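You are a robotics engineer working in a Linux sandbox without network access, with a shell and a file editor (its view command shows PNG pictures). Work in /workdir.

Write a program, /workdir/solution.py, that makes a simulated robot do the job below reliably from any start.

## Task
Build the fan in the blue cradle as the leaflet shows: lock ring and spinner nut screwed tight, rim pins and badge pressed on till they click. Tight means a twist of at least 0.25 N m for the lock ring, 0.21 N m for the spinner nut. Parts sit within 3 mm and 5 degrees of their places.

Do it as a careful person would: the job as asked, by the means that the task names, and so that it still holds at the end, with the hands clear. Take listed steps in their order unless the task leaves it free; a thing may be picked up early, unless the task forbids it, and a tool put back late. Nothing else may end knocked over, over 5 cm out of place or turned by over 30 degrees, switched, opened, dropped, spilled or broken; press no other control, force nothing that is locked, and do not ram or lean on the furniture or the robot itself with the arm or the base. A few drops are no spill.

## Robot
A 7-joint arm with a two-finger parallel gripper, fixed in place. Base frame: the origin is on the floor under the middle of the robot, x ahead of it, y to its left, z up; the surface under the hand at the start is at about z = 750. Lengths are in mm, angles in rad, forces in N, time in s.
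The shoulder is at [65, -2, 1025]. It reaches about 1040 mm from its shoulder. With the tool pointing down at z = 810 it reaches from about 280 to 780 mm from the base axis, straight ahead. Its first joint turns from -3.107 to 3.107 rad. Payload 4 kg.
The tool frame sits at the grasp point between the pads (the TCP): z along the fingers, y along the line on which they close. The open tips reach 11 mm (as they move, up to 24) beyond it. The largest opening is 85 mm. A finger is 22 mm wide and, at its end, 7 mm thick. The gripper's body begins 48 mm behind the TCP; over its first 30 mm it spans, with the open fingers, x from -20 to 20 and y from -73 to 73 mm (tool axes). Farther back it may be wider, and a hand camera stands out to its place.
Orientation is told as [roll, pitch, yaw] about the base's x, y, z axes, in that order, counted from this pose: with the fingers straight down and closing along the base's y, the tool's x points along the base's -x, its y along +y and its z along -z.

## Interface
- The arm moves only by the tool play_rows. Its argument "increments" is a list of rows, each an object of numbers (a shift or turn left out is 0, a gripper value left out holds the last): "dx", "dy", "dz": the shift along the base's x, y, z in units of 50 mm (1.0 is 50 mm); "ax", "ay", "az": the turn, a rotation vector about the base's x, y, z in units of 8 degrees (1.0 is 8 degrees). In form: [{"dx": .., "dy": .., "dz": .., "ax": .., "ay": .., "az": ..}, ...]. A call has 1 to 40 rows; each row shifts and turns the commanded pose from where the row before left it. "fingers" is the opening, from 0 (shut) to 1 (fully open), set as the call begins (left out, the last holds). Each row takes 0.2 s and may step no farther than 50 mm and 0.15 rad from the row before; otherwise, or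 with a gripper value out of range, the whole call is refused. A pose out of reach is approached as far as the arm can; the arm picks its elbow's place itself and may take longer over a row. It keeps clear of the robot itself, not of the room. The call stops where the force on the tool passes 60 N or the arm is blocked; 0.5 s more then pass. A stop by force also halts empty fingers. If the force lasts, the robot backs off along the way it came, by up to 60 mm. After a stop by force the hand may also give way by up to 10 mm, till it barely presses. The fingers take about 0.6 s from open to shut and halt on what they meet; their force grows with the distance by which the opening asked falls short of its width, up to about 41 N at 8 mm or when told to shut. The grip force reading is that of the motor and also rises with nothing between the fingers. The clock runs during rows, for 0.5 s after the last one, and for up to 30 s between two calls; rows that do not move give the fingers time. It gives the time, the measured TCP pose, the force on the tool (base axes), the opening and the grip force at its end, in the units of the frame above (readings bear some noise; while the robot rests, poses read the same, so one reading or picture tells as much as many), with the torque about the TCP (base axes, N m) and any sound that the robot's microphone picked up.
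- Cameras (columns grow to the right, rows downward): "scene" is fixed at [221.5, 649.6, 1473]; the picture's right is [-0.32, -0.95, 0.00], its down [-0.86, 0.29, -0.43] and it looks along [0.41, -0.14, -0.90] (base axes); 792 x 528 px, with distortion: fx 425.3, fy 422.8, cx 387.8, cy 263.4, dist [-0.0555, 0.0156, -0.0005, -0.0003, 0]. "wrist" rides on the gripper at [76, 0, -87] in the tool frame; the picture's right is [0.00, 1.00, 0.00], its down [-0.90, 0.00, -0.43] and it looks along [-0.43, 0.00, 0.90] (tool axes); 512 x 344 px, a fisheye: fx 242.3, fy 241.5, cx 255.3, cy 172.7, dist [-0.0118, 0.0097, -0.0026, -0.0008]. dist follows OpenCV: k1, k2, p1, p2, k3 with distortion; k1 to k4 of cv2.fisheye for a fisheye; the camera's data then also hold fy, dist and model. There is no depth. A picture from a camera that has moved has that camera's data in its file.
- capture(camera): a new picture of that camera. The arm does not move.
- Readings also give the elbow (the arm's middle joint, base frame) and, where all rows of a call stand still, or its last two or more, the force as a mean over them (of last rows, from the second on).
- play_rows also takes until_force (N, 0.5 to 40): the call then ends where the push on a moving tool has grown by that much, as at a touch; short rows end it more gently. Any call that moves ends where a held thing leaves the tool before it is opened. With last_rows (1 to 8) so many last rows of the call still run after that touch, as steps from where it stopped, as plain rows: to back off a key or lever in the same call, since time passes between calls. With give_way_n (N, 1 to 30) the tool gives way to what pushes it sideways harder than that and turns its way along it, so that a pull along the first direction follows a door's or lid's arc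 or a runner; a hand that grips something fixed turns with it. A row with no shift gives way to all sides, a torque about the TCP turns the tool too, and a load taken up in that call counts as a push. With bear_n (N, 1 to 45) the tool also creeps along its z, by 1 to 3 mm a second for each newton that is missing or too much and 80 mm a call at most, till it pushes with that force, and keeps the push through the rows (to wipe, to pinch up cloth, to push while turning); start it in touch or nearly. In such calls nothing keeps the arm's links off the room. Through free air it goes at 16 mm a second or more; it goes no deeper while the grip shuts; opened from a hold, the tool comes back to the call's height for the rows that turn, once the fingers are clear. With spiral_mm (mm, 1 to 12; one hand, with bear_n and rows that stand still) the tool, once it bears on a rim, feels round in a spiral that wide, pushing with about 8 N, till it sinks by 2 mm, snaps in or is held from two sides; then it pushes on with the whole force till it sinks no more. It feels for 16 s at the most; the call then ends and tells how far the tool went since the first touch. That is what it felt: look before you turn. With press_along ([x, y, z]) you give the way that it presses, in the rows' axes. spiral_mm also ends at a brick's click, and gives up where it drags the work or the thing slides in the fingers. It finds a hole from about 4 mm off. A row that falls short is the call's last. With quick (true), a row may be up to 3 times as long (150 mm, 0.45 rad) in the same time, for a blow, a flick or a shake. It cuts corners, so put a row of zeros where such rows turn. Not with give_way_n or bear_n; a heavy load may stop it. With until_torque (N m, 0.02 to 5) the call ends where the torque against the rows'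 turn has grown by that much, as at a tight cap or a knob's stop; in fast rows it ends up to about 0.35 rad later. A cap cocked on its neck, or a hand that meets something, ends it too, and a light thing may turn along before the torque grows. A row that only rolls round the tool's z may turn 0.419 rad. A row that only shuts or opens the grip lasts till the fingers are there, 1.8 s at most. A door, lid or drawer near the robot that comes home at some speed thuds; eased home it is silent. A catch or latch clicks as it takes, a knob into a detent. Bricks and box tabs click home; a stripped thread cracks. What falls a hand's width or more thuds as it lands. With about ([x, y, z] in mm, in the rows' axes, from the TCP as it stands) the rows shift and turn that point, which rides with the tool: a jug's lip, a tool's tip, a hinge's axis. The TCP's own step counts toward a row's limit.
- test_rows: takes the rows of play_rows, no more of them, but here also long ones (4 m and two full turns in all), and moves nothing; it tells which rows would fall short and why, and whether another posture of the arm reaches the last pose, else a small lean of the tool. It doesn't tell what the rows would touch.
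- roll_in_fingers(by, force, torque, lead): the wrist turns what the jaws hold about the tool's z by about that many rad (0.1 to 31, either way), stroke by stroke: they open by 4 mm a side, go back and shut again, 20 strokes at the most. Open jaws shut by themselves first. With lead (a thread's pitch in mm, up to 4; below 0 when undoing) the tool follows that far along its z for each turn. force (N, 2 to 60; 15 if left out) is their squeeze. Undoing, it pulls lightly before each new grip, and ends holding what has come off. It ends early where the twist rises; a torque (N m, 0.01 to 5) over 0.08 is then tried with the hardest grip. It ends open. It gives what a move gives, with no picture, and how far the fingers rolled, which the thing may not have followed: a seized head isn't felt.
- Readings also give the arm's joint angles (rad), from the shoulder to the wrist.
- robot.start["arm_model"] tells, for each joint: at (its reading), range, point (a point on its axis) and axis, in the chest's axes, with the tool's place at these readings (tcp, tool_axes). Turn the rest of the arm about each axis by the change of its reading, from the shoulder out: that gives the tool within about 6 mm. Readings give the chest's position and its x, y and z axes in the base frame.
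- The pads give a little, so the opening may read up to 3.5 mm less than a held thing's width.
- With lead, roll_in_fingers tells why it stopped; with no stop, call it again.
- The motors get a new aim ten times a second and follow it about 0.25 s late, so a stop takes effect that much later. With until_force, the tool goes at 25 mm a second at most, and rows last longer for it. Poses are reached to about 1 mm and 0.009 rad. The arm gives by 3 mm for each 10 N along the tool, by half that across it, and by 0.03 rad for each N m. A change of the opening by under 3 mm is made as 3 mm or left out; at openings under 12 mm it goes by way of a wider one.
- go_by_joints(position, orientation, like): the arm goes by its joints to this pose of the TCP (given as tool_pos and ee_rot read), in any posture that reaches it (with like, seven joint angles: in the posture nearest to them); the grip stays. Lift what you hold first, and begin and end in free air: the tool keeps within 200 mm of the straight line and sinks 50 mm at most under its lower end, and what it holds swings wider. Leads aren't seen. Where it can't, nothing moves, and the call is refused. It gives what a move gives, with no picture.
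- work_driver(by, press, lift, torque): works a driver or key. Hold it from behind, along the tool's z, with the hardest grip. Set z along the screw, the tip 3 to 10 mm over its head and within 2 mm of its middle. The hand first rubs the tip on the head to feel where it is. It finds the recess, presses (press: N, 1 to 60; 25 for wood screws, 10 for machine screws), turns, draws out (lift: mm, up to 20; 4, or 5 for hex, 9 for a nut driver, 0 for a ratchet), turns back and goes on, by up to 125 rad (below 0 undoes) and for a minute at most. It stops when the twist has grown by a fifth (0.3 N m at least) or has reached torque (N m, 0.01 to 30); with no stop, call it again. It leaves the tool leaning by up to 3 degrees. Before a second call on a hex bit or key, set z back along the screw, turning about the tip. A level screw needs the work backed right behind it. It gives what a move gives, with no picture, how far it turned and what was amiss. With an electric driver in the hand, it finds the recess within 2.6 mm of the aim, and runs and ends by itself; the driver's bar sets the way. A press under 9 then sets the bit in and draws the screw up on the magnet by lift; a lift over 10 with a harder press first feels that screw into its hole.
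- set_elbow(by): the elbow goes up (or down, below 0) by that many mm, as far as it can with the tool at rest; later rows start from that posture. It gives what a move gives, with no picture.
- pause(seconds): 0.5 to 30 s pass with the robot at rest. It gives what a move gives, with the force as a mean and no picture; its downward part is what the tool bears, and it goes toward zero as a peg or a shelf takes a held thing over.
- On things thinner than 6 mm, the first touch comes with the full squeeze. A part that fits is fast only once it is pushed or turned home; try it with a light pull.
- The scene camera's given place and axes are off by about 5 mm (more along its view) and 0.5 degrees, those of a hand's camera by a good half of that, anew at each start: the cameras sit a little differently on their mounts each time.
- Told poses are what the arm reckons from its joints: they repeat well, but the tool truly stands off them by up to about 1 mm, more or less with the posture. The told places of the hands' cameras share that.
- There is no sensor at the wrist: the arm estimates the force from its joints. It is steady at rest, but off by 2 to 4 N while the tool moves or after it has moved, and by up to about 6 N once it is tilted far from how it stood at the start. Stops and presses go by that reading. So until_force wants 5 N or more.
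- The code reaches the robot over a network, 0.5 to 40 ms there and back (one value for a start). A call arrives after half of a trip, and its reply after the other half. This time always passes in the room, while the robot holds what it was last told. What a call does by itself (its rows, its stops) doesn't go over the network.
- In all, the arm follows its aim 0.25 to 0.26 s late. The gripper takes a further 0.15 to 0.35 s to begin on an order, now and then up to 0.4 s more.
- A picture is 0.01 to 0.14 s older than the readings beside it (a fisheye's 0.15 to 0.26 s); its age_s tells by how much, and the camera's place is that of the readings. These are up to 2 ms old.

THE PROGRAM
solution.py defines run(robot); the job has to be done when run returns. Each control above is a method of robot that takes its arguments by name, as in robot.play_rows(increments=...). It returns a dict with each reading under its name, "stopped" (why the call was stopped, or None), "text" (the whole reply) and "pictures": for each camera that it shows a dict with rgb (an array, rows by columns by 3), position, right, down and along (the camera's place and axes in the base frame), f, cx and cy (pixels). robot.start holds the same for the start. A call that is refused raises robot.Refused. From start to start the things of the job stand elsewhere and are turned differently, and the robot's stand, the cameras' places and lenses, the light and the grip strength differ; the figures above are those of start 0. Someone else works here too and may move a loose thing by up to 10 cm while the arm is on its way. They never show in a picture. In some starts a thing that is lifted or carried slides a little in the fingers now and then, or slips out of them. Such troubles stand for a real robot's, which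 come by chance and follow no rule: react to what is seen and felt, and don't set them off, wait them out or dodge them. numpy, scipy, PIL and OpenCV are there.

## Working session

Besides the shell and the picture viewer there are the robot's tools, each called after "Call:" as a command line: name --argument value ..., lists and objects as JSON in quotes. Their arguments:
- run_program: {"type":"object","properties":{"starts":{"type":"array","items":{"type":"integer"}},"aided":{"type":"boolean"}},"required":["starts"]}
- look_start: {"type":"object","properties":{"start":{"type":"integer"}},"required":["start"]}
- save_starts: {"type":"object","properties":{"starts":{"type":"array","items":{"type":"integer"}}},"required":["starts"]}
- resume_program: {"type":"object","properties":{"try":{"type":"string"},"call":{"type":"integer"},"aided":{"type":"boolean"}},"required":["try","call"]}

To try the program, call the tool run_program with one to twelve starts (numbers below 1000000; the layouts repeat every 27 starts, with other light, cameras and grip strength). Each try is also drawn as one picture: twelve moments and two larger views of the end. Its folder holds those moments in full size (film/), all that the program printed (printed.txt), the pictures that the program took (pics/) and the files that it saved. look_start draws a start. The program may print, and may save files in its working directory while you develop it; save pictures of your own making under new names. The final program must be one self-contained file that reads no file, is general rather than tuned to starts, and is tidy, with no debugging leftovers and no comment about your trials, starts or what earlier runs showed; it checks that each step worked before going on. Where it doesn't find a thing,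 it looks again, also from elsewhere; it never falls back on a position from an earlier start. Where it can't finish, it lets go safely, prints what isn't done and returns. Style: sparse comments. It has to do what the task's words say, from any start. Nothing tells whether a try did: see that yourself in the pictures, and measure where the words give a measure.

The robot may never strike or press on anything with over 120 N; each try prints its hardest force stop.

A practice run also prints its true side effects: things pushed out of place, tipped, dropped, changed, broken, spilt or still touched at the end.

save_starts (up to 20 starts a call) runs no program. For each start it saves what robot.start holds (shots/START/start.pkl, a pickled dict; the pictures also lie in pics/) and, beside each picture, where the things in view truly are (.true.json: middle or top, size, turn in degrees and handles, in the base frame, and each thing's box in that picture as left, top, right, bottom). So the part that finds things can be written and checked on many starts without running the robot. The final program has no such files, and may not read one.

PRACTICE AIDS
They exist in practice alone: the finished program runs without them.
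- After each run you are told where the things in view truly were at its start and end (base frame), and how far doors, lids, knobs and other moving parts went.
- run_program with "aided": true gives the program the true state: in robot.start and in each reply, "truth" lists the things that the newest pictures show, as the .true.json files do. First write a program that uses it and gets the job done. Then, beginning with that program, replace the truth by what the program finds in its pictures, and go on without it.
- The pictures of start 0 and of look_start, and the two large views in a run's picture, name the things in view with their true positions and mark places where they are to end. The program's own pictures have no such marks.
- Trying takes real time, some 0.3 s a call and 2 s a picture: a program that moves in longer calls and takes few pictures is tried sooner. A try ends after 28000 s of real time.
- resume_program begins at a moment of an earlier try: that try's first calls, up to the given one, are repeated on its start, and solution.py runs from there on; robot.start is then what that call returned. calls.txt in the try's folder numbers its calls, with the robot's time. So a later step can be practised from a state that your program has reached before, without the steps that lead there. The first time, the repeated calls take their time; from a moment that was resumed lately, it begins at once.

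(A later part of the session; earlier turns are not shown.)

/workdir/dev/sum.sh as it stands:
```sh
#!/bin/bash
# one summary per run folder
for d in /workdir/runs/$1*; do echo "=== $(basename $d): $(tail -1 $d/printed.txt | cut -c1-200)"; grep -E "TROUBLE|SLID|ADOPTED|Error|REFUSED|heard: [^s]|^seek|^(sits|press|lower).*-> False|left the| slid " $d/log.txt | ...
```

```bash
cd /workdir && sed -n 1,60p dev/mock.py | cut -c1-220; grep -h "^search(rim pin 6" runs/049_start26/log.txt runs/038_start33/log.txt | cut -c1-300
```

```text
import sys,pickle,json,os,time; os.chdir('/tmp'); sys.path.insert(0,'/workdir'); sys.path.insert(0,'/workdir/dev')
import lib as S
from lib import *
np.set_printoptions(precision=0,suppress=True)
TRUE = {'fan motor': MOTOR, 'dished rear guard': REAR_GUARD, 'shaft collar': COLLAR, 'small impeller': IMPELLER, 'small front guard': FRONT_GUARD,
        'lock ring': RING, 'spinner nut': NUT, 'centre badge': BADGE, 'rim pin': PIN, 'leaflet': LEAFLET}
lay=pickle.load(open('/workdir/dev/lay.pkl','rb'))
class Refused(Exception): pass
class Rb:
    Refused=Refused
    def __init__(s,n):
        s.start=pickle.load(open(f'/workdir/shots/{n}/start.pkl','rb')); s.r=dict(s.start); s.p=vec(s.r['tool_pos']); s.R=DOWN_POSE.copy(); s.n=0
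    def out(s,**k):
        arm=s.job.arm; q=arm.posture(s.p,s.R)[0]
        return dict(s.r,**{'tool_pos':s.p.copy(),'ee_rot':Rotation.from_matrix(s.R@DOWN_POSE.T).as_euler('xyz'),'joint angles':q,'elbow':arm.shoulder+400*UP,'stopped':None,'text':''},**k) if not k else {**s.out(),**k}
    def play_rows(s,increments,fingers=None,**o):
        s.n+=1
        for r in increments:
            d=vec(r['dx'],r['dy'],r['dz'])*50; w=vec(r['ax'],r['ay'],r['az'])*8*DEG
            if norm(d)>50 or norm(w)>0.15: raise Refused(f'row {norm(d)} {norm(w)}')
            if s.job.arm.span(s.p+d,turn(w)@s.R)>s.job.arm.longest+6: s.job.notes.append('REACH'); return s.out(text='out of reach')
            s.p=s.p+d; s.R=turn(w)@s.R
        if fingers is not None: s.r['width']=fingers*85
        return s.out()
    def pause(s,**k): return s.out()
    def roll_in_fingers(s,**k): s.p=s.p-7*UP; return s.out(**{'stopped':'torque asked for','fingers rolled':37})
S.fit=lambda views,pieces,p,R,*a,**k:(p,R,1.0)
class Mock(Job):
    def __init__(s,n):
        super().__init__(Rb(n)); s.robot.job=s; s.n=n; s.notes=[]
    def survey(job):
        s=job.n; C,a=lay[s]; a=45*round(a/45)*DEG; C=vec(C,BENCH)
        job.cradle=Thing(CRADLE,C,spin(a)); job.rack=Thing(RACK,C+spin(a)@RACK_AT,spin(a)); job.things=[job.cradle,job.rack]
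        R=spin(a)@turn([0,26*DEG,0]); job.things.append(Thing(LEAFLET,C+spin(a)@vec(205,-120,0)+96*R[:,0],R))
        for t in json.load(open(f'/workdir/shots/{s}/pics/000_scene.true.json'))['things']:
            k=TRUE[t['name']]; y=t['yaw']*DEG; c=vec(t['centre'])
            if k is LEAFLET: continue
            if k is IMPELLER: c=c+spin(y)@vec(-6.3,4.6,0)
            if k is PIN:
                if 100<t['tilt']<150: y+=2.6
                c=c-5.5*heading(y)*np.sin(t['tilt']*DEG)
            job.things.append(Thing(k,*resting(k,c,y,t['tilt']*DEG*(k is PIN))))
        job.spots=np.array([C+spin(a)@vec(u,v,0) for u in range(-180,300,25) for v in range(-450,451,25)])
        job.miss=[k.name for k,c in PARTS.items() if len(job.all(k))<c]
    def rel(s,p): return (p-s.cradle.p)@s.cradle.R
    def look(s): return None
    def locate(s,t): return True
    def holding(s): return s.held is not None
    def peek(s): pass
    def bias(s,l): return 0
    def check_hold(s,*a,**k): return True
    def find_missing(s): pass
    def lower(s,p,R,*a,**k): return s.arm.move(*tool_for(s.hold,p,R))
    def press(s,tip,p,*a,**k): s.arm.move(p-s.arm.aim_R@tip); s.arm.sounds='snap'; return True
    def move(s,t,*a):
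        p=s.rel(t.p); r=super().move(t,*a); s.notes.append(('m:' if r else 'X:')+t.kind.name.split()[-1]+('' if r else str(p[:2]))); return r
    def attempt(s,step,*a):
        def f(*a):
            try: return step(*a)
            except Trouble as e: step.__name__!='rack_pin' and s.notes.append(f'!{step.__name__}:{e}'); raise
search(rim pin 6) -> (rim pin@[98.5 63.7  6.5]y-131t90 rim pin@[-16.1 124.2   6.5]y-57t90 rim pin@[-185.9  138.1    6.5]y66t90 rim pin@[ -15.4 -144.6    6.5]y-151t90 rim pin@[-137.2   77.     6.5]y-250t90 rim pin@[ -2.9 -70.   10.7]y54t116) [3.0s]
search(rim pin 6) -> (rim pin@[166.3 -95.5   6.5]y38t90 rim pin@[-113.3   77.1    6.5]y-157t90 rim pin@[  43.3 -119.1    6.5]y-224t90 rim pin@[104.9 133.2   6.5]y18t90 rim pin@[109.2 -35.    6.5]y-160t90 rim pin@[-40.1  70.5  11.3]y-44t122) [3.4s]
```

Call:
run_program --starts '[48,49,50,51,52,53,58,62,64,65,66]' --aided true

```text
start 48: the program ran to its end; ended at 1583 s after 870 calls; force stops 0; side effects: none; picture: runs/056_start48/film.png
truly, at the start (base frame, mm): fan motor middle [298.0, 346.0, 813.0], turned 19.0 degrees; dished rear guard middle [117.0, 551.0, 772.0], turned -43.0 degrees; shaft collar middle [904.0, 226.0, 755.0], turned 165.0 degrees; small impeller middle [386.0, 646.0, 761.0], turned -51.0 degrees; small front guard middle [616.0, 38.0, 782.0], turned 89.0 degrees; lock ring middle [518.0, 516.0, 757.0], turned 34.0 degrees; spinner nut middle [456.0, 245.0, 761.0], turned 122.0 degrees; centre badge middle [402.0, 825.0, 755.0], turned -35.0 degrees; rim pin middle [562.0, 411.0, 756.0], turned 82.0 degrees; rim pin middle [469.0, 357.0, 760.0], turned -46.0 degrees; rim pin middle [416.0, 215.0, 756.0], turned -61.0 degrees; rim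 pin middle [172.0, 354.0, 756.0], turned 83.0 degrees; rim pin middle [258.0, 428.0, 756.0], turned -21.0 degrees; rim pin middle [453.0, 182.0, 756.0], turned -54.0 degrees
truly, at the end (base frame, mm): dished rear guard middle [410.0, 396.0, 842.0], turned -108.0 degrees; small impeller middle [413.0, 389.0, 861.0], turned -29.0 degrees; small front guard middle [410.0, 396.0, 892.0], turned 132.0 degrees; lock ring middle [410.0, 396.0, 831.0], turned -10.0 degrees; spinner nut middle [410.0, 396.0, 883.0], turned 109.0 degrees; centre badge middle [410.0, 396.0, 924.0], turned -66.0 degrees; rim pin middle [334.0, 481.0, 864.0], turned 11.0 degrees; rim pin middle [299.0, 372.0, 865.0], turned -1.0 degrees; rim pin middle [487.0, 312.0, 864.0], turned 148.0 degrees; rim pin middle [522.0, 420.0, 864.0], turned 73.0 degrees; rim pin middle [375.0, 288.0, 865.0], turned 28.0 degrees; rim pin middle [445.0, 505.0, 864.0], turned 136.0 degrees; leaflet middle [738.0, 521.0, 883.0], turned -42.0 degrees
The fan is built.

start 49: the program ran to its end; ended at 1366 s after 707 calls; force stops 0; side effects: none; picture: runs/056_start49/film.png
truly, at the start (base frame, mm): fan motor middle [649.0, -174.0, 813.0], turned 150.0 degrees; dished rear guard middle [376.0, 535.0, 772.0], turned 178.0 degrees; shaft collar middle [601.0, -83.0, 755.0], turned -55.0 degrees; small impeller middle [687.0, 438.0, 761.0], turned -177.0 degrees; small front guard middle [395.0, -126.0, 782.0], turned 173.0 degrees; lock ring middle [584.0, 83.0, 757.0], turned -18.0 degrees; spinner nut middle [664.0, 149.0, 761.0], turned 138.0 degrees; centre badge middle [680.0, 585.0, 755.0], turned 111.0 degrees; rim pin middle [482.0, 356.0, 756.0], turned -19.0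 degrees; rim pin middle [552.0, 332.0, 756.0], turned -17.0 degrees; rim pin middle [493.0, 91.0, 756.0], turned 60.0 degrees; rim pin middle [362.0, 120.0, 756.0], turned 88.0 degrees; rim pin middle [351.0, 305.0, 756.0], turned 89.0 degrees; rim pin middle [551.0, 160.0, 756.0], turned -158.0 degrees; leaflet middle [806.0, 74.0, 883.0], turned -88.0 degrees
truly, at the end (base frame, mm): fan motor middle [470.0, 190.0, 823.0], turned 90.0 degrees; dished rear guard middle [470.0, 190.0, 842.0], turned 149.0 degrees; small impeller middle [471.0, 198.0, 861.0], turned 120.0 degrees; small front guard middle [470.0, 191.0, 892.0], turned -152.0 degrees; lock ring middle [470.0, 190.0, 831.0], turned -3.0 degrees; spinner nut middle [470.0, 190.0, 883.0], turned -85.0 degrees; centre badge middle [470.0, 191.0, 924.0], turned 81.0 degrees; rim pin middle [370.0, 136.0, 864.0], turned -92.0 degrees; rim pin middle [467.0, 76.0, 864.0], turned -114.0 degrees; rim pin middle [373.0, 250.0, 864.0], turned -135.0 degrees; rim pin middle [567.0, 131.0, 864.0], turned 105.0 degrees; rim pin middle [570.0, 244.0, 864.0], turned -87.0 degrees; rim pin middle [473.0, 304.0, 864.0], turned 93.0 degrees; leaflet middle [806.0, 74.0, 883.0], turned -88.0 degrees
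The fan is built.

start 50: the program ran to its end; ended at 1726 s after 991 calls; force stops 0; side effects: none; picture: runs/056_start50/film.png
truly, at the start (base frame, mm): fan motor middle [553.0, 288.0, 813.0], turned 114.0 degrees; dished rear guard middle [144.0, 602.0, 772.0], turned -47.0 degrees; shaft collar middle [389.0, 341.0, 755.0], turned -44.0 degrees; small impeller middle [390.0, 771.0, 761.0], turned -32.0 degrees; small front guard middle [672.0, 134.0, 782.0], turned 37.0 degrees; lock ring middle [600.0, 493.0, 757.0], turned -11.0 degrees; spinner nut middle [633.0, 399.0, 761.0], turned 161.0 degrees; centre badge middle [357.0, 572.0, 755.0], turned 126.0 degrees; rim pin middle [475.0, 377.0, 756.0], turned -45.0 degrees; rim pin middle [274.0, 435.0, 756.0], turned 14.0 degrees; rim pin middle [436.0, 532.0, 760.0], turned 49.0 degrees; rim pin middle [431.0, 301.0, 756.0], turned 55.0 degrees; rim pin middle [459.0, 578.0, 756.0], turned 74.0 degrees; rim pin middle [412.0, 256.0, 756.0], turned 141.0 degrees
truly, at the end (base frame, mm): fan motor middle [410.0, 467.0, 823.0], turned 134.0 degrees; dished rear guard middle [410.0, 467.0, 842.0], turned -108.0 degrees; small impeller middle [404.0, 461.0, 861.0], turned -92.0 degrees; small front guard middle [410.0, 467.0, 892.0], turned 72.0 degrees; lock ring middle [410.0, 467.0, 831.0], turned -15.0 degrees; spinner nut middle [410.0, 467.0, 883.0], turned 112.0 degrees; centre badge middle [562.0, 344.0, 755.0], turned 126.0 degrees; rim pin middle [521.0, 491.0, 864.0], turned 11.0 degrees; rim pin middle [445.0, 575.0, 864.0], turned 57.0 degrees; rim pin middle [379.0, 190.0, 757.0], turned -90.0 degrees; rim pin middle [333.0, 552.0, 864.0], turned -126.0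 degrees; rim pin middle [298.0, 443.0, 864.0], turned -113.0 degrees; rim pin middle [486.0, 382.0, 864.0], turned -178.0 degrees; leaflet middle [732.0, 597.0, 883.0], turned -43.0 degrees
Stopped: no pin is at hand. Not done: rim pin 6, badge.

start 51: the program ran to its end; ended at 1375 s after 728 calls; force stops 0; side effects: none; picture: runs/056_start51/film.png
truly, at the start (base frame, mm): fan motor middle [536.0, 385.0, 813.0], turned -138.0 degrees; dished rear guard middle [105.0, 512.0, 772.0], turned -44.0 degrees; shaft collar middle [540.0, 303.0, 755.0], turned -123.0 degrees; small impeller middle [434.0, 683.0, 761.0], turned 109.0 degrees; small front guard middle [592.0, -5.0, 782.0], turned 106.0 degrees; lock ring middle [449.0, 223.0, 757.0], turned -40.0 degrees; spinner nut middle [530.0, 207.0, 761.0], turned 133.0 degrees; centre badge middle [260.0, 599.0, 755.0], turned 12.0 degrees; rim pin middle [346.0, 478.0, 756.0], turned -114.0 degrees; rim pin middle [273.0, 414.0, 756.0], turned 76.0 degrees; rim pin middle [298.0, 292.0, 756.0], turned -22.0 degrees; rim pin middle [492.0, 280.0, 756.0], turned 39.0 degrees; rim pin middle [421.0, 108.0, 756.0], turned 0.0 degrees; rim pin middle [584.0, 287.0, 756.0], turned 135.0 degrees
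truly, at the end (base frame, mm): fan motor middle [375.0, 361.0, 823.0], turned 136.0 degrees; dished rear guard middle [375.0, 361.0, 842.0], turned -106.0 degrees; small impeller middle [379.0, 367.0, 861.0], turned 91.0 degrees; small front guard middle [375.0, 361.0, 892.0], turned 134.0 degrees; lock ring middle [375.0, 361.0, 831.0], turned -55.0 degrees; spinner nut middle [375.0, 361.0, 883.0], turned 87.0 degrees; centre badge middle [375.0, 361.0, 924.0], turned 43.0 degrees; rim pin middle [486.0, 389.0, 864.0], turned -64.0 degrees; rim pin middle [296.0, 444.0, 864.0], turned -3.0 degrees; rim pin middle [454.0, 279.0, 864.0], turned -47.0 degrees; rim pin middle [343.0, 252.0, 865.0], turned 43.0 degrees; rim pin middle [264.0, 334.0, 864.0], turned -3.0 degrees; rim pin middle [407.0, 471.0, 865.0], turned 61.0 degrees; leaflet middle [709.0, 453.0, 883.0], turned -53.0 degrees
The fan is built.

start 52: the program ran to its end; ended at 1425 s after 733 calls; force stops 0; side effects: none; picture: runs/056_start52/film.png
truly, at the start (base frame, mm): fan motor middle [582.0, 207.0, 813.0], turned 91.0 degrees; dished rear guard middle [289.0, 465.0, 772.0], turned -53.0 degrees; shaft collar middle [635.0, 156.0, 755.0], turned -36.0 degrees; small impeller middle [561.0, 673.0, 761.0], turned 47.0 degrees; small front guard middle [766.0, -19.0, 782.0], turned 86.0 degrees; lock ring middle [959.0, 150.0, 757.0], turned -180.0 degrees; spinner nut middle [686.0, 328.0, 761.0], turned 130.0 degrees; centre badge middle [469.0, 535.0, 755.0], turned -96.0 degrees; rim pin middle [532.0, 460.0, 756.0], turned 84.0 degrees; rim pin middle [441.0, 284.0, 756.0], turned -130.0 degrees; rim pin middle [686.0, 261.0, 756.0], turned -90.0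 degrees; rim pin middle [574.0, 417.0, 756.0], turned -105.0 degrees; rim pin middle [565.0, 104.0, 756.0], turned 24.0 degrees; rim pin middle [432.0, 332.0, 756.0], turned -143.0 degrees
truly, at the end (base frame, mm): fan motor middle [551.0, 326.0, 823.0], turned 136.0 degrees; dished rear guard middle [551.0, 326.0, 842.0], turned -107.0 degrees; small impeller middle [559.0, 324.0, 861.0], turned 29.0 degrees; small front guard middle [552.0, 326.0, 892.0], turned 133.0 degrees; lock ring middle [551.0, 326.0, 831.0], turned -86.0 degrees; spinner nut middle [551.0, 326.0, 883.0], turned 172.0 degrees; centre badge middle [552.0, 326.0, 924.0], turned -96.0 degrees; rim pin middle [473.0, 409.0, 864.0], turned -90.0 degrees; rim pin middle [630.0, 243.0, 864.0], turned 148.0 degrees; rim pin middle [584.0, 435.0, 864.0], turned 89.0 degrees; rim pin middle [663.0, 352.0, 865.0], turned -61.0 degrees; rim pin middle [519.0, 216.0, 864.0], turned 58.0 degrees; rim pin middle [441.0, 299.0, 864.0], turned -32.0 degrees; leaflet middle [801.0, 419.0, 883.0], turned -50.0 degrees
The fan is built.

start 53: the program ran to its end; ended at 774 s after 491 calls; force stops 0; side effects: none; picture: runs/056_start53/film.png
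truly, at the start (base frame, mm): fan motor middle [544.0, -32.0, 813.0], turned -69.0 degrees; dished rear guard middle [340.0, 630.0, 772.0], turned -90.0 degrees; shaft collar middle [608.0, 9.0, 755.0], turned -17.0 degrees; small impeller middle [555.0, 532.0, 761.0], turned -87.0 degrees; small front guard middle [338.0, -26.0, 782.0], turned 91.0 degrees; lock ring middle [299.0, 198.0, 757.0], turned -92.0 degrees; spinner nut middle [515.0, 146.0, 761.0], turned -98.0 degrees; centre badge middle [547.0, 683.0, 755.0], turned -133.0 degrees; rim pin middle [417.0, 270.0, 760.0], turned -91.0 degrees; rim pin middle [519.0, 404.0, 756.0], turned -130.0 degrees; rim pin middle [284.0, 417.0, 756.0], turned 110.0 degrees; rim pin middle [404.0, 464.0, 756.0], turned -57.0 degrees; rim pin middle [235.0, 478.0, 756.0], turned 67.0 degrees; rim pin middle [404.0, 196.0, 756.0], turned -151.0 degrees; leaflet middle [762.0, 251.0, 883.0], turned -88.0 degrees
truly, at the end (base frame, mm): fan motor middle [515.0, 132.0, 801.0], turned -70.0 degrees; dished rear guard middle [340.0, 630.0, 772.0], turned -90.0 degrees; shaft collar middle [608.0, 9.0, 755.0], turned -17.0 degrees; small impeller middle [555.0, 532.0, 761.0], turned -87.0 degrees; small front guard middle [338.0, -26.0, 782.0], turned 91.0 degrees; lock ring middle [299.0, 198.0, 757.0], turned -92.0 degrees; spinner nut middle [515.0, 148.0, 761.0], turned -97.0 degrees; centre badge middle [547.0, 683.0, 755.0], turned -133.0 degrees; rim pin middle [250.0, 323.0, 766.0], turned 45.0 degrees; rim pin middle [249.0, 255.0, 766.0], turned 75.0 degrees; rim pin middle [250.0, 391.0, 766.0], turned 75.0 degrees; rim pin middle [250.0, 424.0, 766.0], turned 43.0 degrees; rim pin middle [250.0, 289.0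, 766.0], turned 105.0 degrees; rim pin middle [250.0, 357.0, 766.0], turned 73.0 degrees
Stopped: the motor was not found. Not done: motor, racking the last pins, clearing the cradle's surroundings, rear guard, lock ring, shaft collar, impeller, spinner nut, front guard, rim pin 1, rim pin 2, rim pin 3, rim pin 4, rim pin 5, rim pin 6, badge.

start 58: the program ran to its end; ended at 1448 s after 772 calls; force stops 0; side effects: none; picture: runs/056_start58/film.png
truly, at the start (base frame, mm): fan motor middle [531.0, 333.0, 813.0], turned 136.0 degrees; dished rear guard middle [116.0, 547.0, 772.0], turned -46.0 degrees; shaft collar middle [873.0, 188.0, 755.0], turned -180.0 degrees; small impeller middle [381.0, 688.0, 761.0], turned -28.0 degrees; small front guard middle [644.0, 147.0, 782.0], turned 42.0 degrees; lock ring middle [462.0, 529.0, 757.0], turned -120.0 degrees; spinner nut middle [769.0, 19.0, 761.0], turned -70.0 degrees; centre badge middle [224.0, 860.0, 755.0], turned 122.0 degrees; rim pin middle [308.0, 338.0, 756.0], turned 113.0 degrees; rim pin middle [327.0, 292.0, 756.0], turned 19.0 degrees; rim pin middle [452.0, 266.0, 756.0], turned -5.0 degrees; rim pin middle [553.0, 480.0, 756.0], turned -101.0 degrees; rim pin middle [388.0, 236.0, 756.0], turned 166.0 degrees; rim pin middle [304.0, 451.0, 756.0], turned 176.0 degrees
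truly, at the end (base frame, mm): fan motor middle [410.0, 396.0, 823.0], turned 135.0 degrees; dished rear guard middle [410.0, 396.0, 842.0], turned -46.0 degrees; small impeller middle [405.0, 390.0, 861.0], turned -90.0 degrees; small front guard middle [410.0, 397.0, 892.0], turned 74.0 degrees; lock ring middle [410.0, 396.0, 831.0], turned 142.0 degrees; spinner nut middle [410.0, 396.0, 883.0], turned -113.0 degrees; centre badge middle [224.0, 860.0, 755.0], turned 122.0 degrees; rim pin middle [441.0, 506.0, 864.0], turned 73.0 degrees; rim pin middle [330.0, 478.0, 864.0], turned 29.0 degrees; rim pin middle [301.0, 371.0, 870.0], turned 21.0 degrees; rim pin middle [379.0, 286.0, 864.0], turned -166.0 degrees; rim pin middle [521.0, 424.0, 864.0], turned 162.0 degrees; rim pin middle [490.0, 315.0, 864.0], turned 152.0 degrees; leaflet middle [720.0, 529.0, 883.0], turned -44.0 degrees
Stopped: no pin is at hand. Not done: rim pin 6, badge.

start 62: the program ran to its end; ended at 1528 s after 818 calls; force stops 0; side effects: none; picture: runs/056_start62/film.png
truly, at the start (base frame, mm): fan motor middle [919.0, 119.0, 813.0], turned 160.0 degrees; dished rear guard middle [204.0, 446.0, 772.0], turned -143.0 degrees; shaft collar middle [858.0, 13.0, 755.0], turned -96.0 degrees; small impeller middle [464.0, 576.0, 761.0], turned 30.0 degrees; small front guard middle [661.0, -3.0, 782.0], turned -47.0 degrees; lock ring middle [499.0, 116.0, 757.0], turned 0.0 degrees; spinner nut middle [613.0, 299.0, 761.0], turned -124.0 degrees; centre badge middle [339.0, 726.0, 755.0], turned 106.0 degrees; rim pin middle [500.0, -55.0, 756.0], turned 15.0 degrees; rim pin middle [622.0, 188.0, 756.0], turned -148.0 degrees; rim pin middle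 [656.0, 252.0, 756.0], turned 56.0 degrees; rim pin middle [391.0, 305.0, 756.0], turned 78.0 degrees; rim pin middle [380.0, 348.0, 756.0], turned 80.0 degrees; rim pin middle [590.0, 222.0, 756.0], turned 15.0 degrees
truly, at the end (base frame, mm): fan motor middle [481.0, 255.0, 823.0], turned 135.0 degrees; dished rear guard middle [481.0, 255.0, 842.0], turned 133.0 degrees; small impeller middle [486.0, 261.0, 861.0], turned 89.0 degrees; small front guard middle [481.0, 255.0, 892.0], turned -47.0 degrees; lock ring middle [481.0, 255.0, 831.0], turned -38.0 degrees; spinner nut middle [481.0, 255.0, 883.0], turned -116.0 degrees; centre badge middle [481.0, 255.0, 924.0], turned 107.0 degrees; rim pin middle [404.0, 339.0, 864.0], turned 79.0 degrees; rim pin middle [558.0, 171.0, 864.0], turned 13.0 degrees; rim pin middle [370.0, 230.0, 864.0], turned -3.0 degrees; rim pin middle [515.0, 364.0, 864.0], turned -76.0 degrees; rim pin middle [592.0, 280.0, 864.0], turned 28.0 degrees; rim pin middle [447.0, 146.0, 864.0], turned -33.0 degrees; leaflet middle [756.0, 394.0, 883.0], turned -46.0 degrees
The fan is built.

start 64: the program ran to its end; ended at 1400 s after 735 calls; force stops 0; side effects: none; picture: runs/056_start64/film.png
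truly, at the start (base frame, mm): fan motor middle [671.0, 314.0, 813.0], turned 134.0 degrees; dished rear guard middle [219.0, 474.0, 772.0], turned -45.0 degrees; shaft collar middle [482.0, 142.0, 755.0], turned -50.0 degrees; small impeller middle [431.0, 570.0, 761.0], turned -25.0 degrees; small front guard middle [625.0, 62.0, 782.0], turned -48.0 degrees; lock ring middle [848.0, -32.0, 757.0], turned 167.0 degrees; spinner nut middle [775.0, 181.0, 761.0], turned -118.0 degrees; centre badge middle [503.0, 742.0, 755.0], turned 141.0 degrees; rim pin middle [249.0, 266.0, 756.0], turned -37.0 degrees; rim pin middle [546.0, 411.0, 756.0], turned 109.0 degrees; rim pin middle [519.0, 395.0, 761.0], turned 58.0 degrees; rim pin middle [390.0, 255.0, 756.0], turned -72.0 degrees; rim pin middle [338.0, 371.0, 756.0], turned -172.0 degrees; rim pin middle [396.0, 402.0, 756.0], turned -105.0 degrees; leaflet middle [797.0, 428.0, 883.0], turned -45.0 degrees
truly, at the end (base frame, mm): fan motor middle [481.0, 326.0, 823.0], turned 136.0 degrees; dished rear guard middle [481.0, 326.0, 842.0], turned -47.0 degrees; small impeller middle [488.0, 325.0, 861.0], turned 30.0 degrees; small front guard middle [481.0, 325.0, 892.0], turned 13.0 degrees; lock ring middle [481.0, 326.0, 831.0], turned -168.0 degrees; spinner nut middle [481.0, 326.0, 883.0], turned -103.0 degrees; centre badge middle [481.0, 325.0, 924.0], turned 112.0 degrees; rim pin middle [592.0, 351.0, 864.0], turned 59.0 degrees; rim pin middle [514.0, 435.0, 864.0], turned 62.0 degrees; rim pin middle [558.0, 242.0, 864.0], turned -4.0 degrees; rim pin middle [447.0, 217.0, 865.0], turned -4.0 degrees; rim pin middle [403.0, 409.0, 864.0], turned -62.0 degrees; rim pin middle [370.0, 300.0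, 864.0], turned 26.0 degrees; leaflet middle [797.0, 428.0, 883.0], turned -45.0 degrees
The fan is built.

start 65: the program ran to its end; ended at 1201 s after 581 calls; force stops 1, the hardest at 73 N; side effects: none; picture: runs/056_start65/film.png
truly, at the start (base frame, mm): fan motor middle [581.0, 419.0, 813.0], turned -174.0 degrees; dished rear guard middle [129.0, 568.0, 772.0], turned -54.0 degrees; shaft collar middle [407.0, 277.0, 755.0], turned -42.0 degrees; small impeller middle [386.0, 696.0, 761.0], turned 54.0 degrees; small front guard middle [636.0, 112.0, 782.0], turned -134.0 degrees; lock ring middle [848.0, 89.0, 757.0], turned 6.0 degrees; spinner nut middle [605.0, 339.0, 761.0], turned 108.0 degrees; centre badge middle [178.0, 767.0, 755.0], turned 23.0 degrees; rim pin middle [320.0, 402.0, 759.0], turned 167.0 degrees; rim pin middle [504.0, 529.0, 756.0], turned -174.0 degrees; rim pin middle [221.0, 410.0, 756.0], turned 16.0 degrees; rim pin middle [454.0, 229.0, 756.0], turned 43.0 degrees; rim pin middle [494.0, 445.0, 756.0], turned -58.0 degrees; rim pin middle [334.0, 168.0, 756.0], turned -155.0 degrees
truly, at the end (base frame, mm): fan motor middle [354.0, 546.0, 813.0], turned 139.0 degrees; dished rear guard middle [354.0, 546.0, 832.0], turned -102.0 degrees; small impeller middle [351.0, 538.0, 851.0], turned -69.0 degrees; small front guard middle [636.0, 112.0, 782.0], turned -134.0 degrees; lock ring middle [354.0, 546.0, 821.0], turned 55.0 degrees; spinner nut middle [354.0, 546.0, 876.0], turned -141.0 degrees; centre badge middle [178.0, 767.0, 755.0], turned 23.0 degrees; rim pin middle [302.0, 264.0, 766.0], turned 60.0 degrees; rim pin middle [279.0, 288.0, 766.0], turned 120.0 degrees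; rim pin middle [230.0, 336.0, 766.0], turned 107.0 degrees; rim pin middle [326.0, 240.0, 766.0], turned 30.0 degrees; rim pin middle [350.0, 215.0, 766.0], turned 44.0 degrees; rim pin middle [253.0, 312.0, 766.0], turned 48.0 degrees; leaflet middle [720.0, 540.0, 883.0], turned -54.0 degrees
Stopped: no clear way. Not done: spinner nut, front guard, rim pin 1, rim pin 2, rim pin 3, rim pin 4, rim pin 5, rim pin 6, badge.

start 66: the program ran to its end; ended at 1351 s after 694 calls; force stops 0; side effects: none; picture: runs/056_start66/film.png
truly, at the start (base frame, mm): fan motor middle [358.0, 240.0, 813.0], turned 5.0 degrees; dished rear guard middle [73.0, 519.0, 772.0], turned -47.0 degrees; shaft collar middle [519.0, 341.0, 755.0], turned -114.0 degrees; small impeller middle [366.0, 680.0, 761.0], turned 50.0 degrees; small front guard middle [500.0, 130.0, 782.0], turned 46.0 degrees; lock ring middle [741.0, 260.0, 757.0], turned 133.0 degrees; spinner nut middle [732.0, 158.0, 761.0], turned -36.0 degrees; centre badge middle [47.0, 794.0, 755.0], turned 117.0 degrees; rim pin middle [242.0, 594.0, 756.0], turned -3.0 degrees; rim pin middle [270.0, 489.0, 756.0], turned 94.0 degrees; rim pin middle [440.0, 496.0, 756.0], turned -68.0 degrees; rim pin middle [348.0, 488.0, 756.0], turned -93.0 degrees; rim pin middle [405.0, 321.0, 756.0], turned 101.0 degrees; rim pin middle [290.0, 281.0, 756.0], turned 36.0 degrees
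truly, at the end (base frame, mm): dished rear guard middle [339.0, 396.0, 842.0], turned -46.0 degrees; small impeller middle [347.0, 394.0, 861.0], turned 29.0 degrees; small front guard middle [340.0, 396.0, 892.0], turned 74.0 degrees; lock ring middle [339.0, 396.0, 831.0], turned 119.0 degrees; centre badge middle [340.0, 396.0, 924.0], turned 87.0 degrees; rim pin middle [229.0, 368.0, 864.0], turned 138.0 degrees; rim pin middle [450.0, 424.0, 864.0], turned -111.0 degrees; rim pin middle [260.0, 478.0, 864.0], turned 116.0 degrees; rim pin middle [419.0, 314.0, 864.0], turned -145.0 degrees; rim pin middle [309.0, 286.0, 864.0], turned 62.0 degrees; rim pin middle [370.0, 506.0, 864.0], turned 61.0 degrees; leaflet middle [694.0, 516.0, 883.0], turned -42.0 degrees
The fan is built.
```

```bash
cd /workdir && dev/sum.sh 056 170 14
```

```text
=== 056_start48: The fan is built.
rack_pin(rim pin@[118.9 -97.1 6.5]y81t90) TROUBLE the rim pin was not gripped
seek(rim pin@[119.1 -89.3 6.5]y-248t90) -> None [0.4s]
press([-5.14 -0 26.33] [98.1 -59 113.8] ((-2.50 2.50 6 6.50) (30 14 13 9.50)) 0.20) -> False [0.1s]
press([0 0 23.84] [101.6 -61.1 124.7] ((3 4) (50 16)) 1.20 2.59) -> False [0.2s]
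fit_pin() TROUBLE a pin did not click
=== 056_start49: The fan is built.
=== 056_start50: Stopped: no pin is at hand. Not done: rim pin 6, badge.
rack_pin(rim pin@[-17.2 -109.9 6.5]y-45t90) TROUBLE the rim pin was not gripped
seek(rim pin@[-185.9 -297.5 6.6]y-76t90) -> None [0.4s]
seek(rim pin@[-118.8 73.7 6.5]y14t90) -> None [0.3s]
 #369 play11 t583.2 p[264.7, 556.7, 956.0] f[0.2, -1.0, -0.4] q[1.2, 0.7, -0.0] w0.0 g35.7 stopped in row 4: the held thing left the tool; the commanded pose is now the m
put_on(rear guard [-3.93 -2.88 -1.84 -0.79 0.26 1.31] 0.00) TROUBLE stopped on the way (stopped in row 4: the held thing left the tool; the commanded pose is now the meas
seek(rear guard@[-79.7 261.3 151.8]y8t0) -> None [0.4s]
press([4.94 0 26.23] [-96.9 59.6 114] ((-2.50 2.50 6 6.50) (30 14 13 9.50)) 0.70) -> False [0.1s]
press([0 0 23.84] [-100.3 61.7 124.9] ((3 4) (50 16)) 0.70 2.58) -> False [0.2s]
fit_pin() TROUBLE a pin did not click
press([4.65 -0 26.59] [-99.5 -55 114.1] ((-2.50 2.50 6 6.50) (30 14 13 9.50)) -0.80) -> False [0.0s]
press([4.65 -0 26.59] [-98.6 -55.9 114.1] ((-2.50 2.50 6 6.50) (30 14 13 9.50)) 0.20) -> False [0.1s]
 #787 play1 {'fingers': 0.16} t1485.3 p[379.0, 352.8, 894.0] f[-0.6, 0.25, -2.09] q[0.9, 0.5, 0.2] w14.4 g0.0 heard: thud
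press([0 0 23.84] [-102.1 -57.9 125.1] ((3 4) (50 16)) 0.60 2.58) -> False [0.0s]
seek(rim pin@[-98.6 -55.9 119.1]y74t0) -> None [1.4s]
=== 056_start51: The fan is built.
seek(rim pin@[-102.6 5.7 6.5]y-22t90) -> None [0.4s]
=== 056_start52: The fan is built.
seek(rim pin@[49.9 -141.1 6.5]y-90t90) -> None [0.4s]
=== 056_start53: Stopped: the motor was not found. Not done: motor, racking the last pins, clearing the cradle's surroundings, rear guard, lock ring, shaft collar, impeller, spinner nut, front guard, rim pin 1, rim pi
lower([0 0 10.] 27) -> False [0.1s]
fit_motor() TROUBLE the motor did not go into the cradle
seek(motor@[122.6 -373 0]y-248t0) -> None [0.3s]
 #359 play11 t572.6 p[518.0, 175.4, 893.3] f[-1.3, 1.3, 3.3] q[0.5, 0.6, 0.3] w0.0 g37.7 stopped in row 7: the held thing left the tool; the commanded pose is now the mea
fit_motor() TROUBLE stopped on the way (stopped in row 7: the held thing left the tool; the commanded pose is now the measured one)
seek(motor@[96.5 -165.6 54.4]y-257t0) TROUBLE the motor is not to be found
      3 fit_motor() TROUBLE the motor was not found
=== 056_start58: Stopped: no pin is at hand. Not done: rim pin 6, badge.
 #358 play9 t738.8 p[582.6, 341.3, 929.4] f[1.4, -0.6, 0.3] q[0.6, 0.8, 0.1] w0.0 g34.4 heard: thud | stopped in row 5: the held thing left the tool; the commanded pose i
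put_on(shaft collar [0 0.52 1.05 1.57 2.09 2.62 3.14 3.67 4.19 4.71 5.24 5.76] 0.00) TROUBLE stopped on the way (stopped in row 5: the held thing left the tool; the comma
seek(shaft collar@[83.3 -159.1 152.6]y5t0) -> None [0.1s]
press([5.18 0 27.39] [-97.8 58 114] ((-2.50 2.50 6 6.50) (30 14 13 9.50)) -1.20) -> False [0.0s]
press([5.18 0 27.39] [-97 57.2 114] ((-2.50 2.50 6 6.50) (30 14 13 9.50)) -0.70) -> False [0.0s]
press([5.18 0 27.39] [-97 58.9 114] ((-2.50 2.50 6 6.50) (30 14 13 9.50)) 0.40) -> False [0.1s]
press([0 0 23.84] [-100.4 61 124.9] ((3 4) (50 16)) 1.20 2.58) -> False [0.1s]
seek(rim pin@[-97 58.9 119]y75t0) -> None [1.4s]
fit_pin() TROUBLE a pin did not click
      5 fit_pin() TROUBLE no pin is at hand
=== 056_start62: The fan is built.
rack_pin(rim pin@[52.4 -147.1 6.5]y-149t90) TROUBLE the rim pin was not gripped
seek(rim pin@[118.3 24.2 6.7]y-28t90) -> None [0.4s]
 #350 play4 t550.5 p[668.2, 200.4, 807.9] f[0.2, 0.2, -0.9] q[0.3, 1.0, -0.1] w0.0 g31.1 stopped in row 4: the held thing left the tool; the commanded pose is now the mea
put_down([95 -170 0.]) TROUBLE stopped on the way (stopped in row 4: the held thing left the tool; the commanded pose is now the measured one)
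clear_way() TROUBLE stopped on the way (stopped in row 4: the held thing left the tool; the commanded pose is now the measured one)
seek(spinner nut@[94.6 -170.4 29.8]y0t0) -> None [0.1s]
 #387 play11 t603.9 p[336.5, 330.5, 957.1] f[0.9, 0.6, -0.9] q[0.8, 0.4, -0.1] w0.0 g36.7 stopped in row 6: the held thing left the tool; the commanded pose is now the me
put_on(rear guard [-3.94 -2.89 -1.84 -0.8 0.25 1.3] 0.00) TROUBLE stopped on the way (stopped in row 6: the held thing left the tool; the commanded pose is now the measur
seek(rear guard@[-24.6 255.9 152.2]y31t0) -> None [0.4s]
=== 056_start64: The fan is built.
rack_pin(rim pin@[-68.9 133.9 6.5]y-171t90) TROUBLE the rim pin was not gripped
seek(rim pin@[23.1 426 7]y8t90) -> None [1.2s]
=== 056_start65: Stopped: no clear way. Not done: spinner nut, front guard, rim pin 1, rim pin 2, rim pin 3, rim pin 4, rim pin 5, rim pin 6, badge.
 #60 play33 t103.7 p[411.9, 257.0, 842.7] f[1.0, -0.1, 1.2] q[0.8, 0.9, -0.3] w0.0 g30.8 stopped in row 13: the held thing left the tool; the commanded pose is now the me
rack_pin(rim pin@[-86.8 -149.8 6.5]y44t90) TROUBLE stopped on the way (stopped in row 13: the held thing left the tool; the commanded pose is now the measured one)
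seek(rim pin@[-109.2 -114 69.2]y-35t62) -> None [0.4s]
 #269 play21 t437.4 p[336.7, 228.1, 818.8] f[1.6, -2.1, 2.1] q[-0.2, 0.8, -0.7] w0.0 g30.7 stopped in row 21: the held thing left the tool; the commanded pose is now the 
rack_pin(rim pin@[-106.1 -120 6.5]y-114t90) TROUBLE stopped on the way (stopped in row 21: the held thing left the tool; the commanded pose is now the measured one)
seek(rim pin@[-170.6 -50.7 42.7]y-45t0) -> None [1.3s]
screw_on(spinner nut) TROUBLE the spinner nut did not get tight
 HOLD spinner nut  [-1.6 -0.3 3.6] tilt 0 vs 0 SLID
lower([0.1 -0.3 129] 7.00) -> False [0.1s]
put_on(spinner nut [0 0.52 1.05 1.57 2.09 2.62 3.14 3.67 4.19 4.71 5.24 5.76] 7.00) TROUBLE the spinner nut did not go on
screw_on(spinner nut) TROUBLE the spinner nut did not go on
put_down([95 155 0.]) TROUBLE stopped on the way (stopped in row 8: the force on the tool passed its limit at 73 N (the readings are from after the stop); the commanded p
lay_down() TROUBLE stopped on the way (stopped in row 8: the force on the tool passed its limit at 73 N (the readings are from after the stop); the commanded pose is now 
seek(spinner nut@[114.8 156.3 113.1]y45t3) -> None [0.2s]
=== 056_start66: The fan is built.
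seek(rim pin@[-6.2 -99.8 6.5]y-259t90) -> None [0.5s]
```

```bash
cd /workdir && c() { sed -E 's/ m\[[^]]*\]//; s/ q\[[^]]*\]//; s/stopped in row ([0-9]+): the force on the tool changed.*/STOP \1/' | cut -c1-190; }; grep -E "^find_cradle|^search" runs/056_start65/log.txt | head -12 | c; awk '/STEP fit_motor/{f=1} /STEP rack_pins/{if(f)exit} f' runs/056_start65/log.txt | c | head -50
```

```text
find_cradle() -> cradle@[410.  394.9 750. ]y44t0 [1.1s]
search(impeller 1) -> (impeller@[187.1 232.3   0. ]y54t0) [0.9s]
search(rear guard 1) -> (rear guard@[-76.3 319.9   0. ]y7t0) [0.8s]
search(front guard 1) -> (front guard@[ -41.  -360.8    0. ]y46t0) [0.7s]
search(motor 1) -> (motor@[ 138.4 -104.5    0. ]y7t0) [1.6s]
search(badge 1) -> (badge@[ 98.5 426.    0. ]y0t0) [0.6s]
search(lock ring 1) -> (lock ring@[  92.2 -527.1    0. ]y0t0) [0.4s]
search(spinner nut 1) -> (spinner nut@[  98.4 -178.3    0. ]y0t0) [0.4s]
search(shaft collar 1) -> (shaft collar@[-85.9 -81.9   0. ]y0t0) [0.4s]
search(rim pin 6) -> (rim pin@[-123.4  143.2    6.5]y16t90 rim pin@[ 94.1 -25.3   6.5]y-59t90 rim pin@[-59.6  67.7   9.8]y38t110 rim pin@[160.5  27.5   6.5]y-174t90 rim pin@[ -86.8 -149.8   
search(rim pin 1 rim pin@[-109.2 -114.    69.2]y-35t62) -> (rim pin@[-106.1 -120.     6.5]y-114t90) [0.3s]
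search(rim pin 1 rim pin@[-170.6  -50.7   42.7]y-45t0) -> () [0.2s]
>> STEP fit_motor t 479.7
plan(motor@[ 138.4 -104.5    0. ]y7t0 (([ 0.  0. 10.]) ([ 0.  0. 10.]))) -> (grip(side 45 lean 0 cost 0.0) ([ 0.  0. 10.])) [0.1s]
  #301 play1 {'fingers': 0.59} t481.1 p[635.5, 25.9, 1039.7] f[-0.26, -1.06, 0.6] w50.4 g0.1 
  #302 play15  t484.6 p[583.2, 420.4, 878.6] f[1.2, -0.3, 1.3] w50.4 g0.0 
  seen motor@[ 137.6 -105.     0. ]y6t0 q0.62 moved [-0.12 -0.95]
plan(motor@[ 137.6 -105.     0. ]y6t0 (([ 0.  0. 10.]) ([ 0.  0. 10.]))) -> (grip(side 45 lean 0 cost 0.0) ([ 0.  0. 10.])) [0.1s]
  #305 play1  t486.6 p[582.0, 418.0, 859.9] f[1.1, -0.7, 1.0] w50.4 g0.1 
  #306 play8 {'until_force': 7} t488.8 p[582.2, 418.2, 837.7] f[0.5, -0.1, 1.0] w50.4 g0.1 
  #307 play1 {'fingers': 0.0} t490.4 p[581.7, 418.7, 838.1] f[-0.61, 0.64, 1.39] w26.8 g42.1 
  #308 play3  t491.5 p[582.7, 417.7, 877.7] f[1.1, -1.0, -3.4] w26.8 g42.5 
  #309 play8  t493.6 p[410.0, 394.6, 892.1] f[1.2, -1.1, -3.1] w26.8 g41.4 
  #310 set_ {'by': 200} t494.7 p[410.5, 395.0, 892.0] f[1.3, -1.2, -3.4] w26.8 g41.9 out of reach, approached as far as the arm can: row 1
  fit motor at [-0.3 -0.7 53.8] d[ 0.2  -0.28 -0.09] r[ 0.02 -0.18  0.05] q0.49 -> s33
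   check_hold motor -> True changed 0.2 
   HOLD motor truth-believed (tool) [-0.5 -0.  -0.2] tilt 0 vs 0 
  #313 play1  t496.5 p[410.7, 395.2, 878.0] f[0.6, -0.7, -2.7] w26.8 g41.5 
  #314 play27 {'until_force': 8} t502.4 p[410.5, 395.8, 847.9] f[0.2, -1.1, 2.7] w26.8 g41.8 
lower([ 0.  0. 10.] 27) -> True [0.0s]
  #315 play1 {'fingers': 0.34} t504.7 p[410.5, 395.7, 848.2] f[-0.1, -1.31, 1.32] w28.8 g0.1 
  #316 play1 {'fingers': 0.59} t506.0 p[410.5, 395.7, 848.2] f[-0.05, -1.21, 1.81] w49.6 g0.1 
  #317 play6  t507.7 p[410.7, 394.9, 919.9] f[0.7, 0.0, 1.0] w49.6 g0.0 
  #318 play1 {'fingers': 1.0} t509.0 p[410.6, 394.9, 920.2] f[0.75, 0.07, 1.4] w85.2 g0.1 
  #319 play3  t510.1 p[410.2, 395.1, 919.8] f[-1.1, 0.2, 1.0] w85.2 g0.1 
  #322 play13  t514.3 p[410.9, 394.8, 919.8] f[0.4, 0.3, 0.9] w85.2 g0.0 
  fit motor at [ 1.9 -0.   9.3] d[ 1.42 -0.1  -0.55] r[ 0.36 -1.75 -0.1 ] q0.69 -> s34
inspect(motor@[0.5 0.1 9.8]y-45t0) -> 0.69 [0.1s]
sits(motor@[0.5 0.1 9.8]y-45t0) -> True [0.1s]
confirm(motor@[0.5 0.1 9.8]y-45t0) -> None [0.1s]
fit_motor() -> None [0.4s]
== checkpoint fit_motor call 324 t=515.3
```

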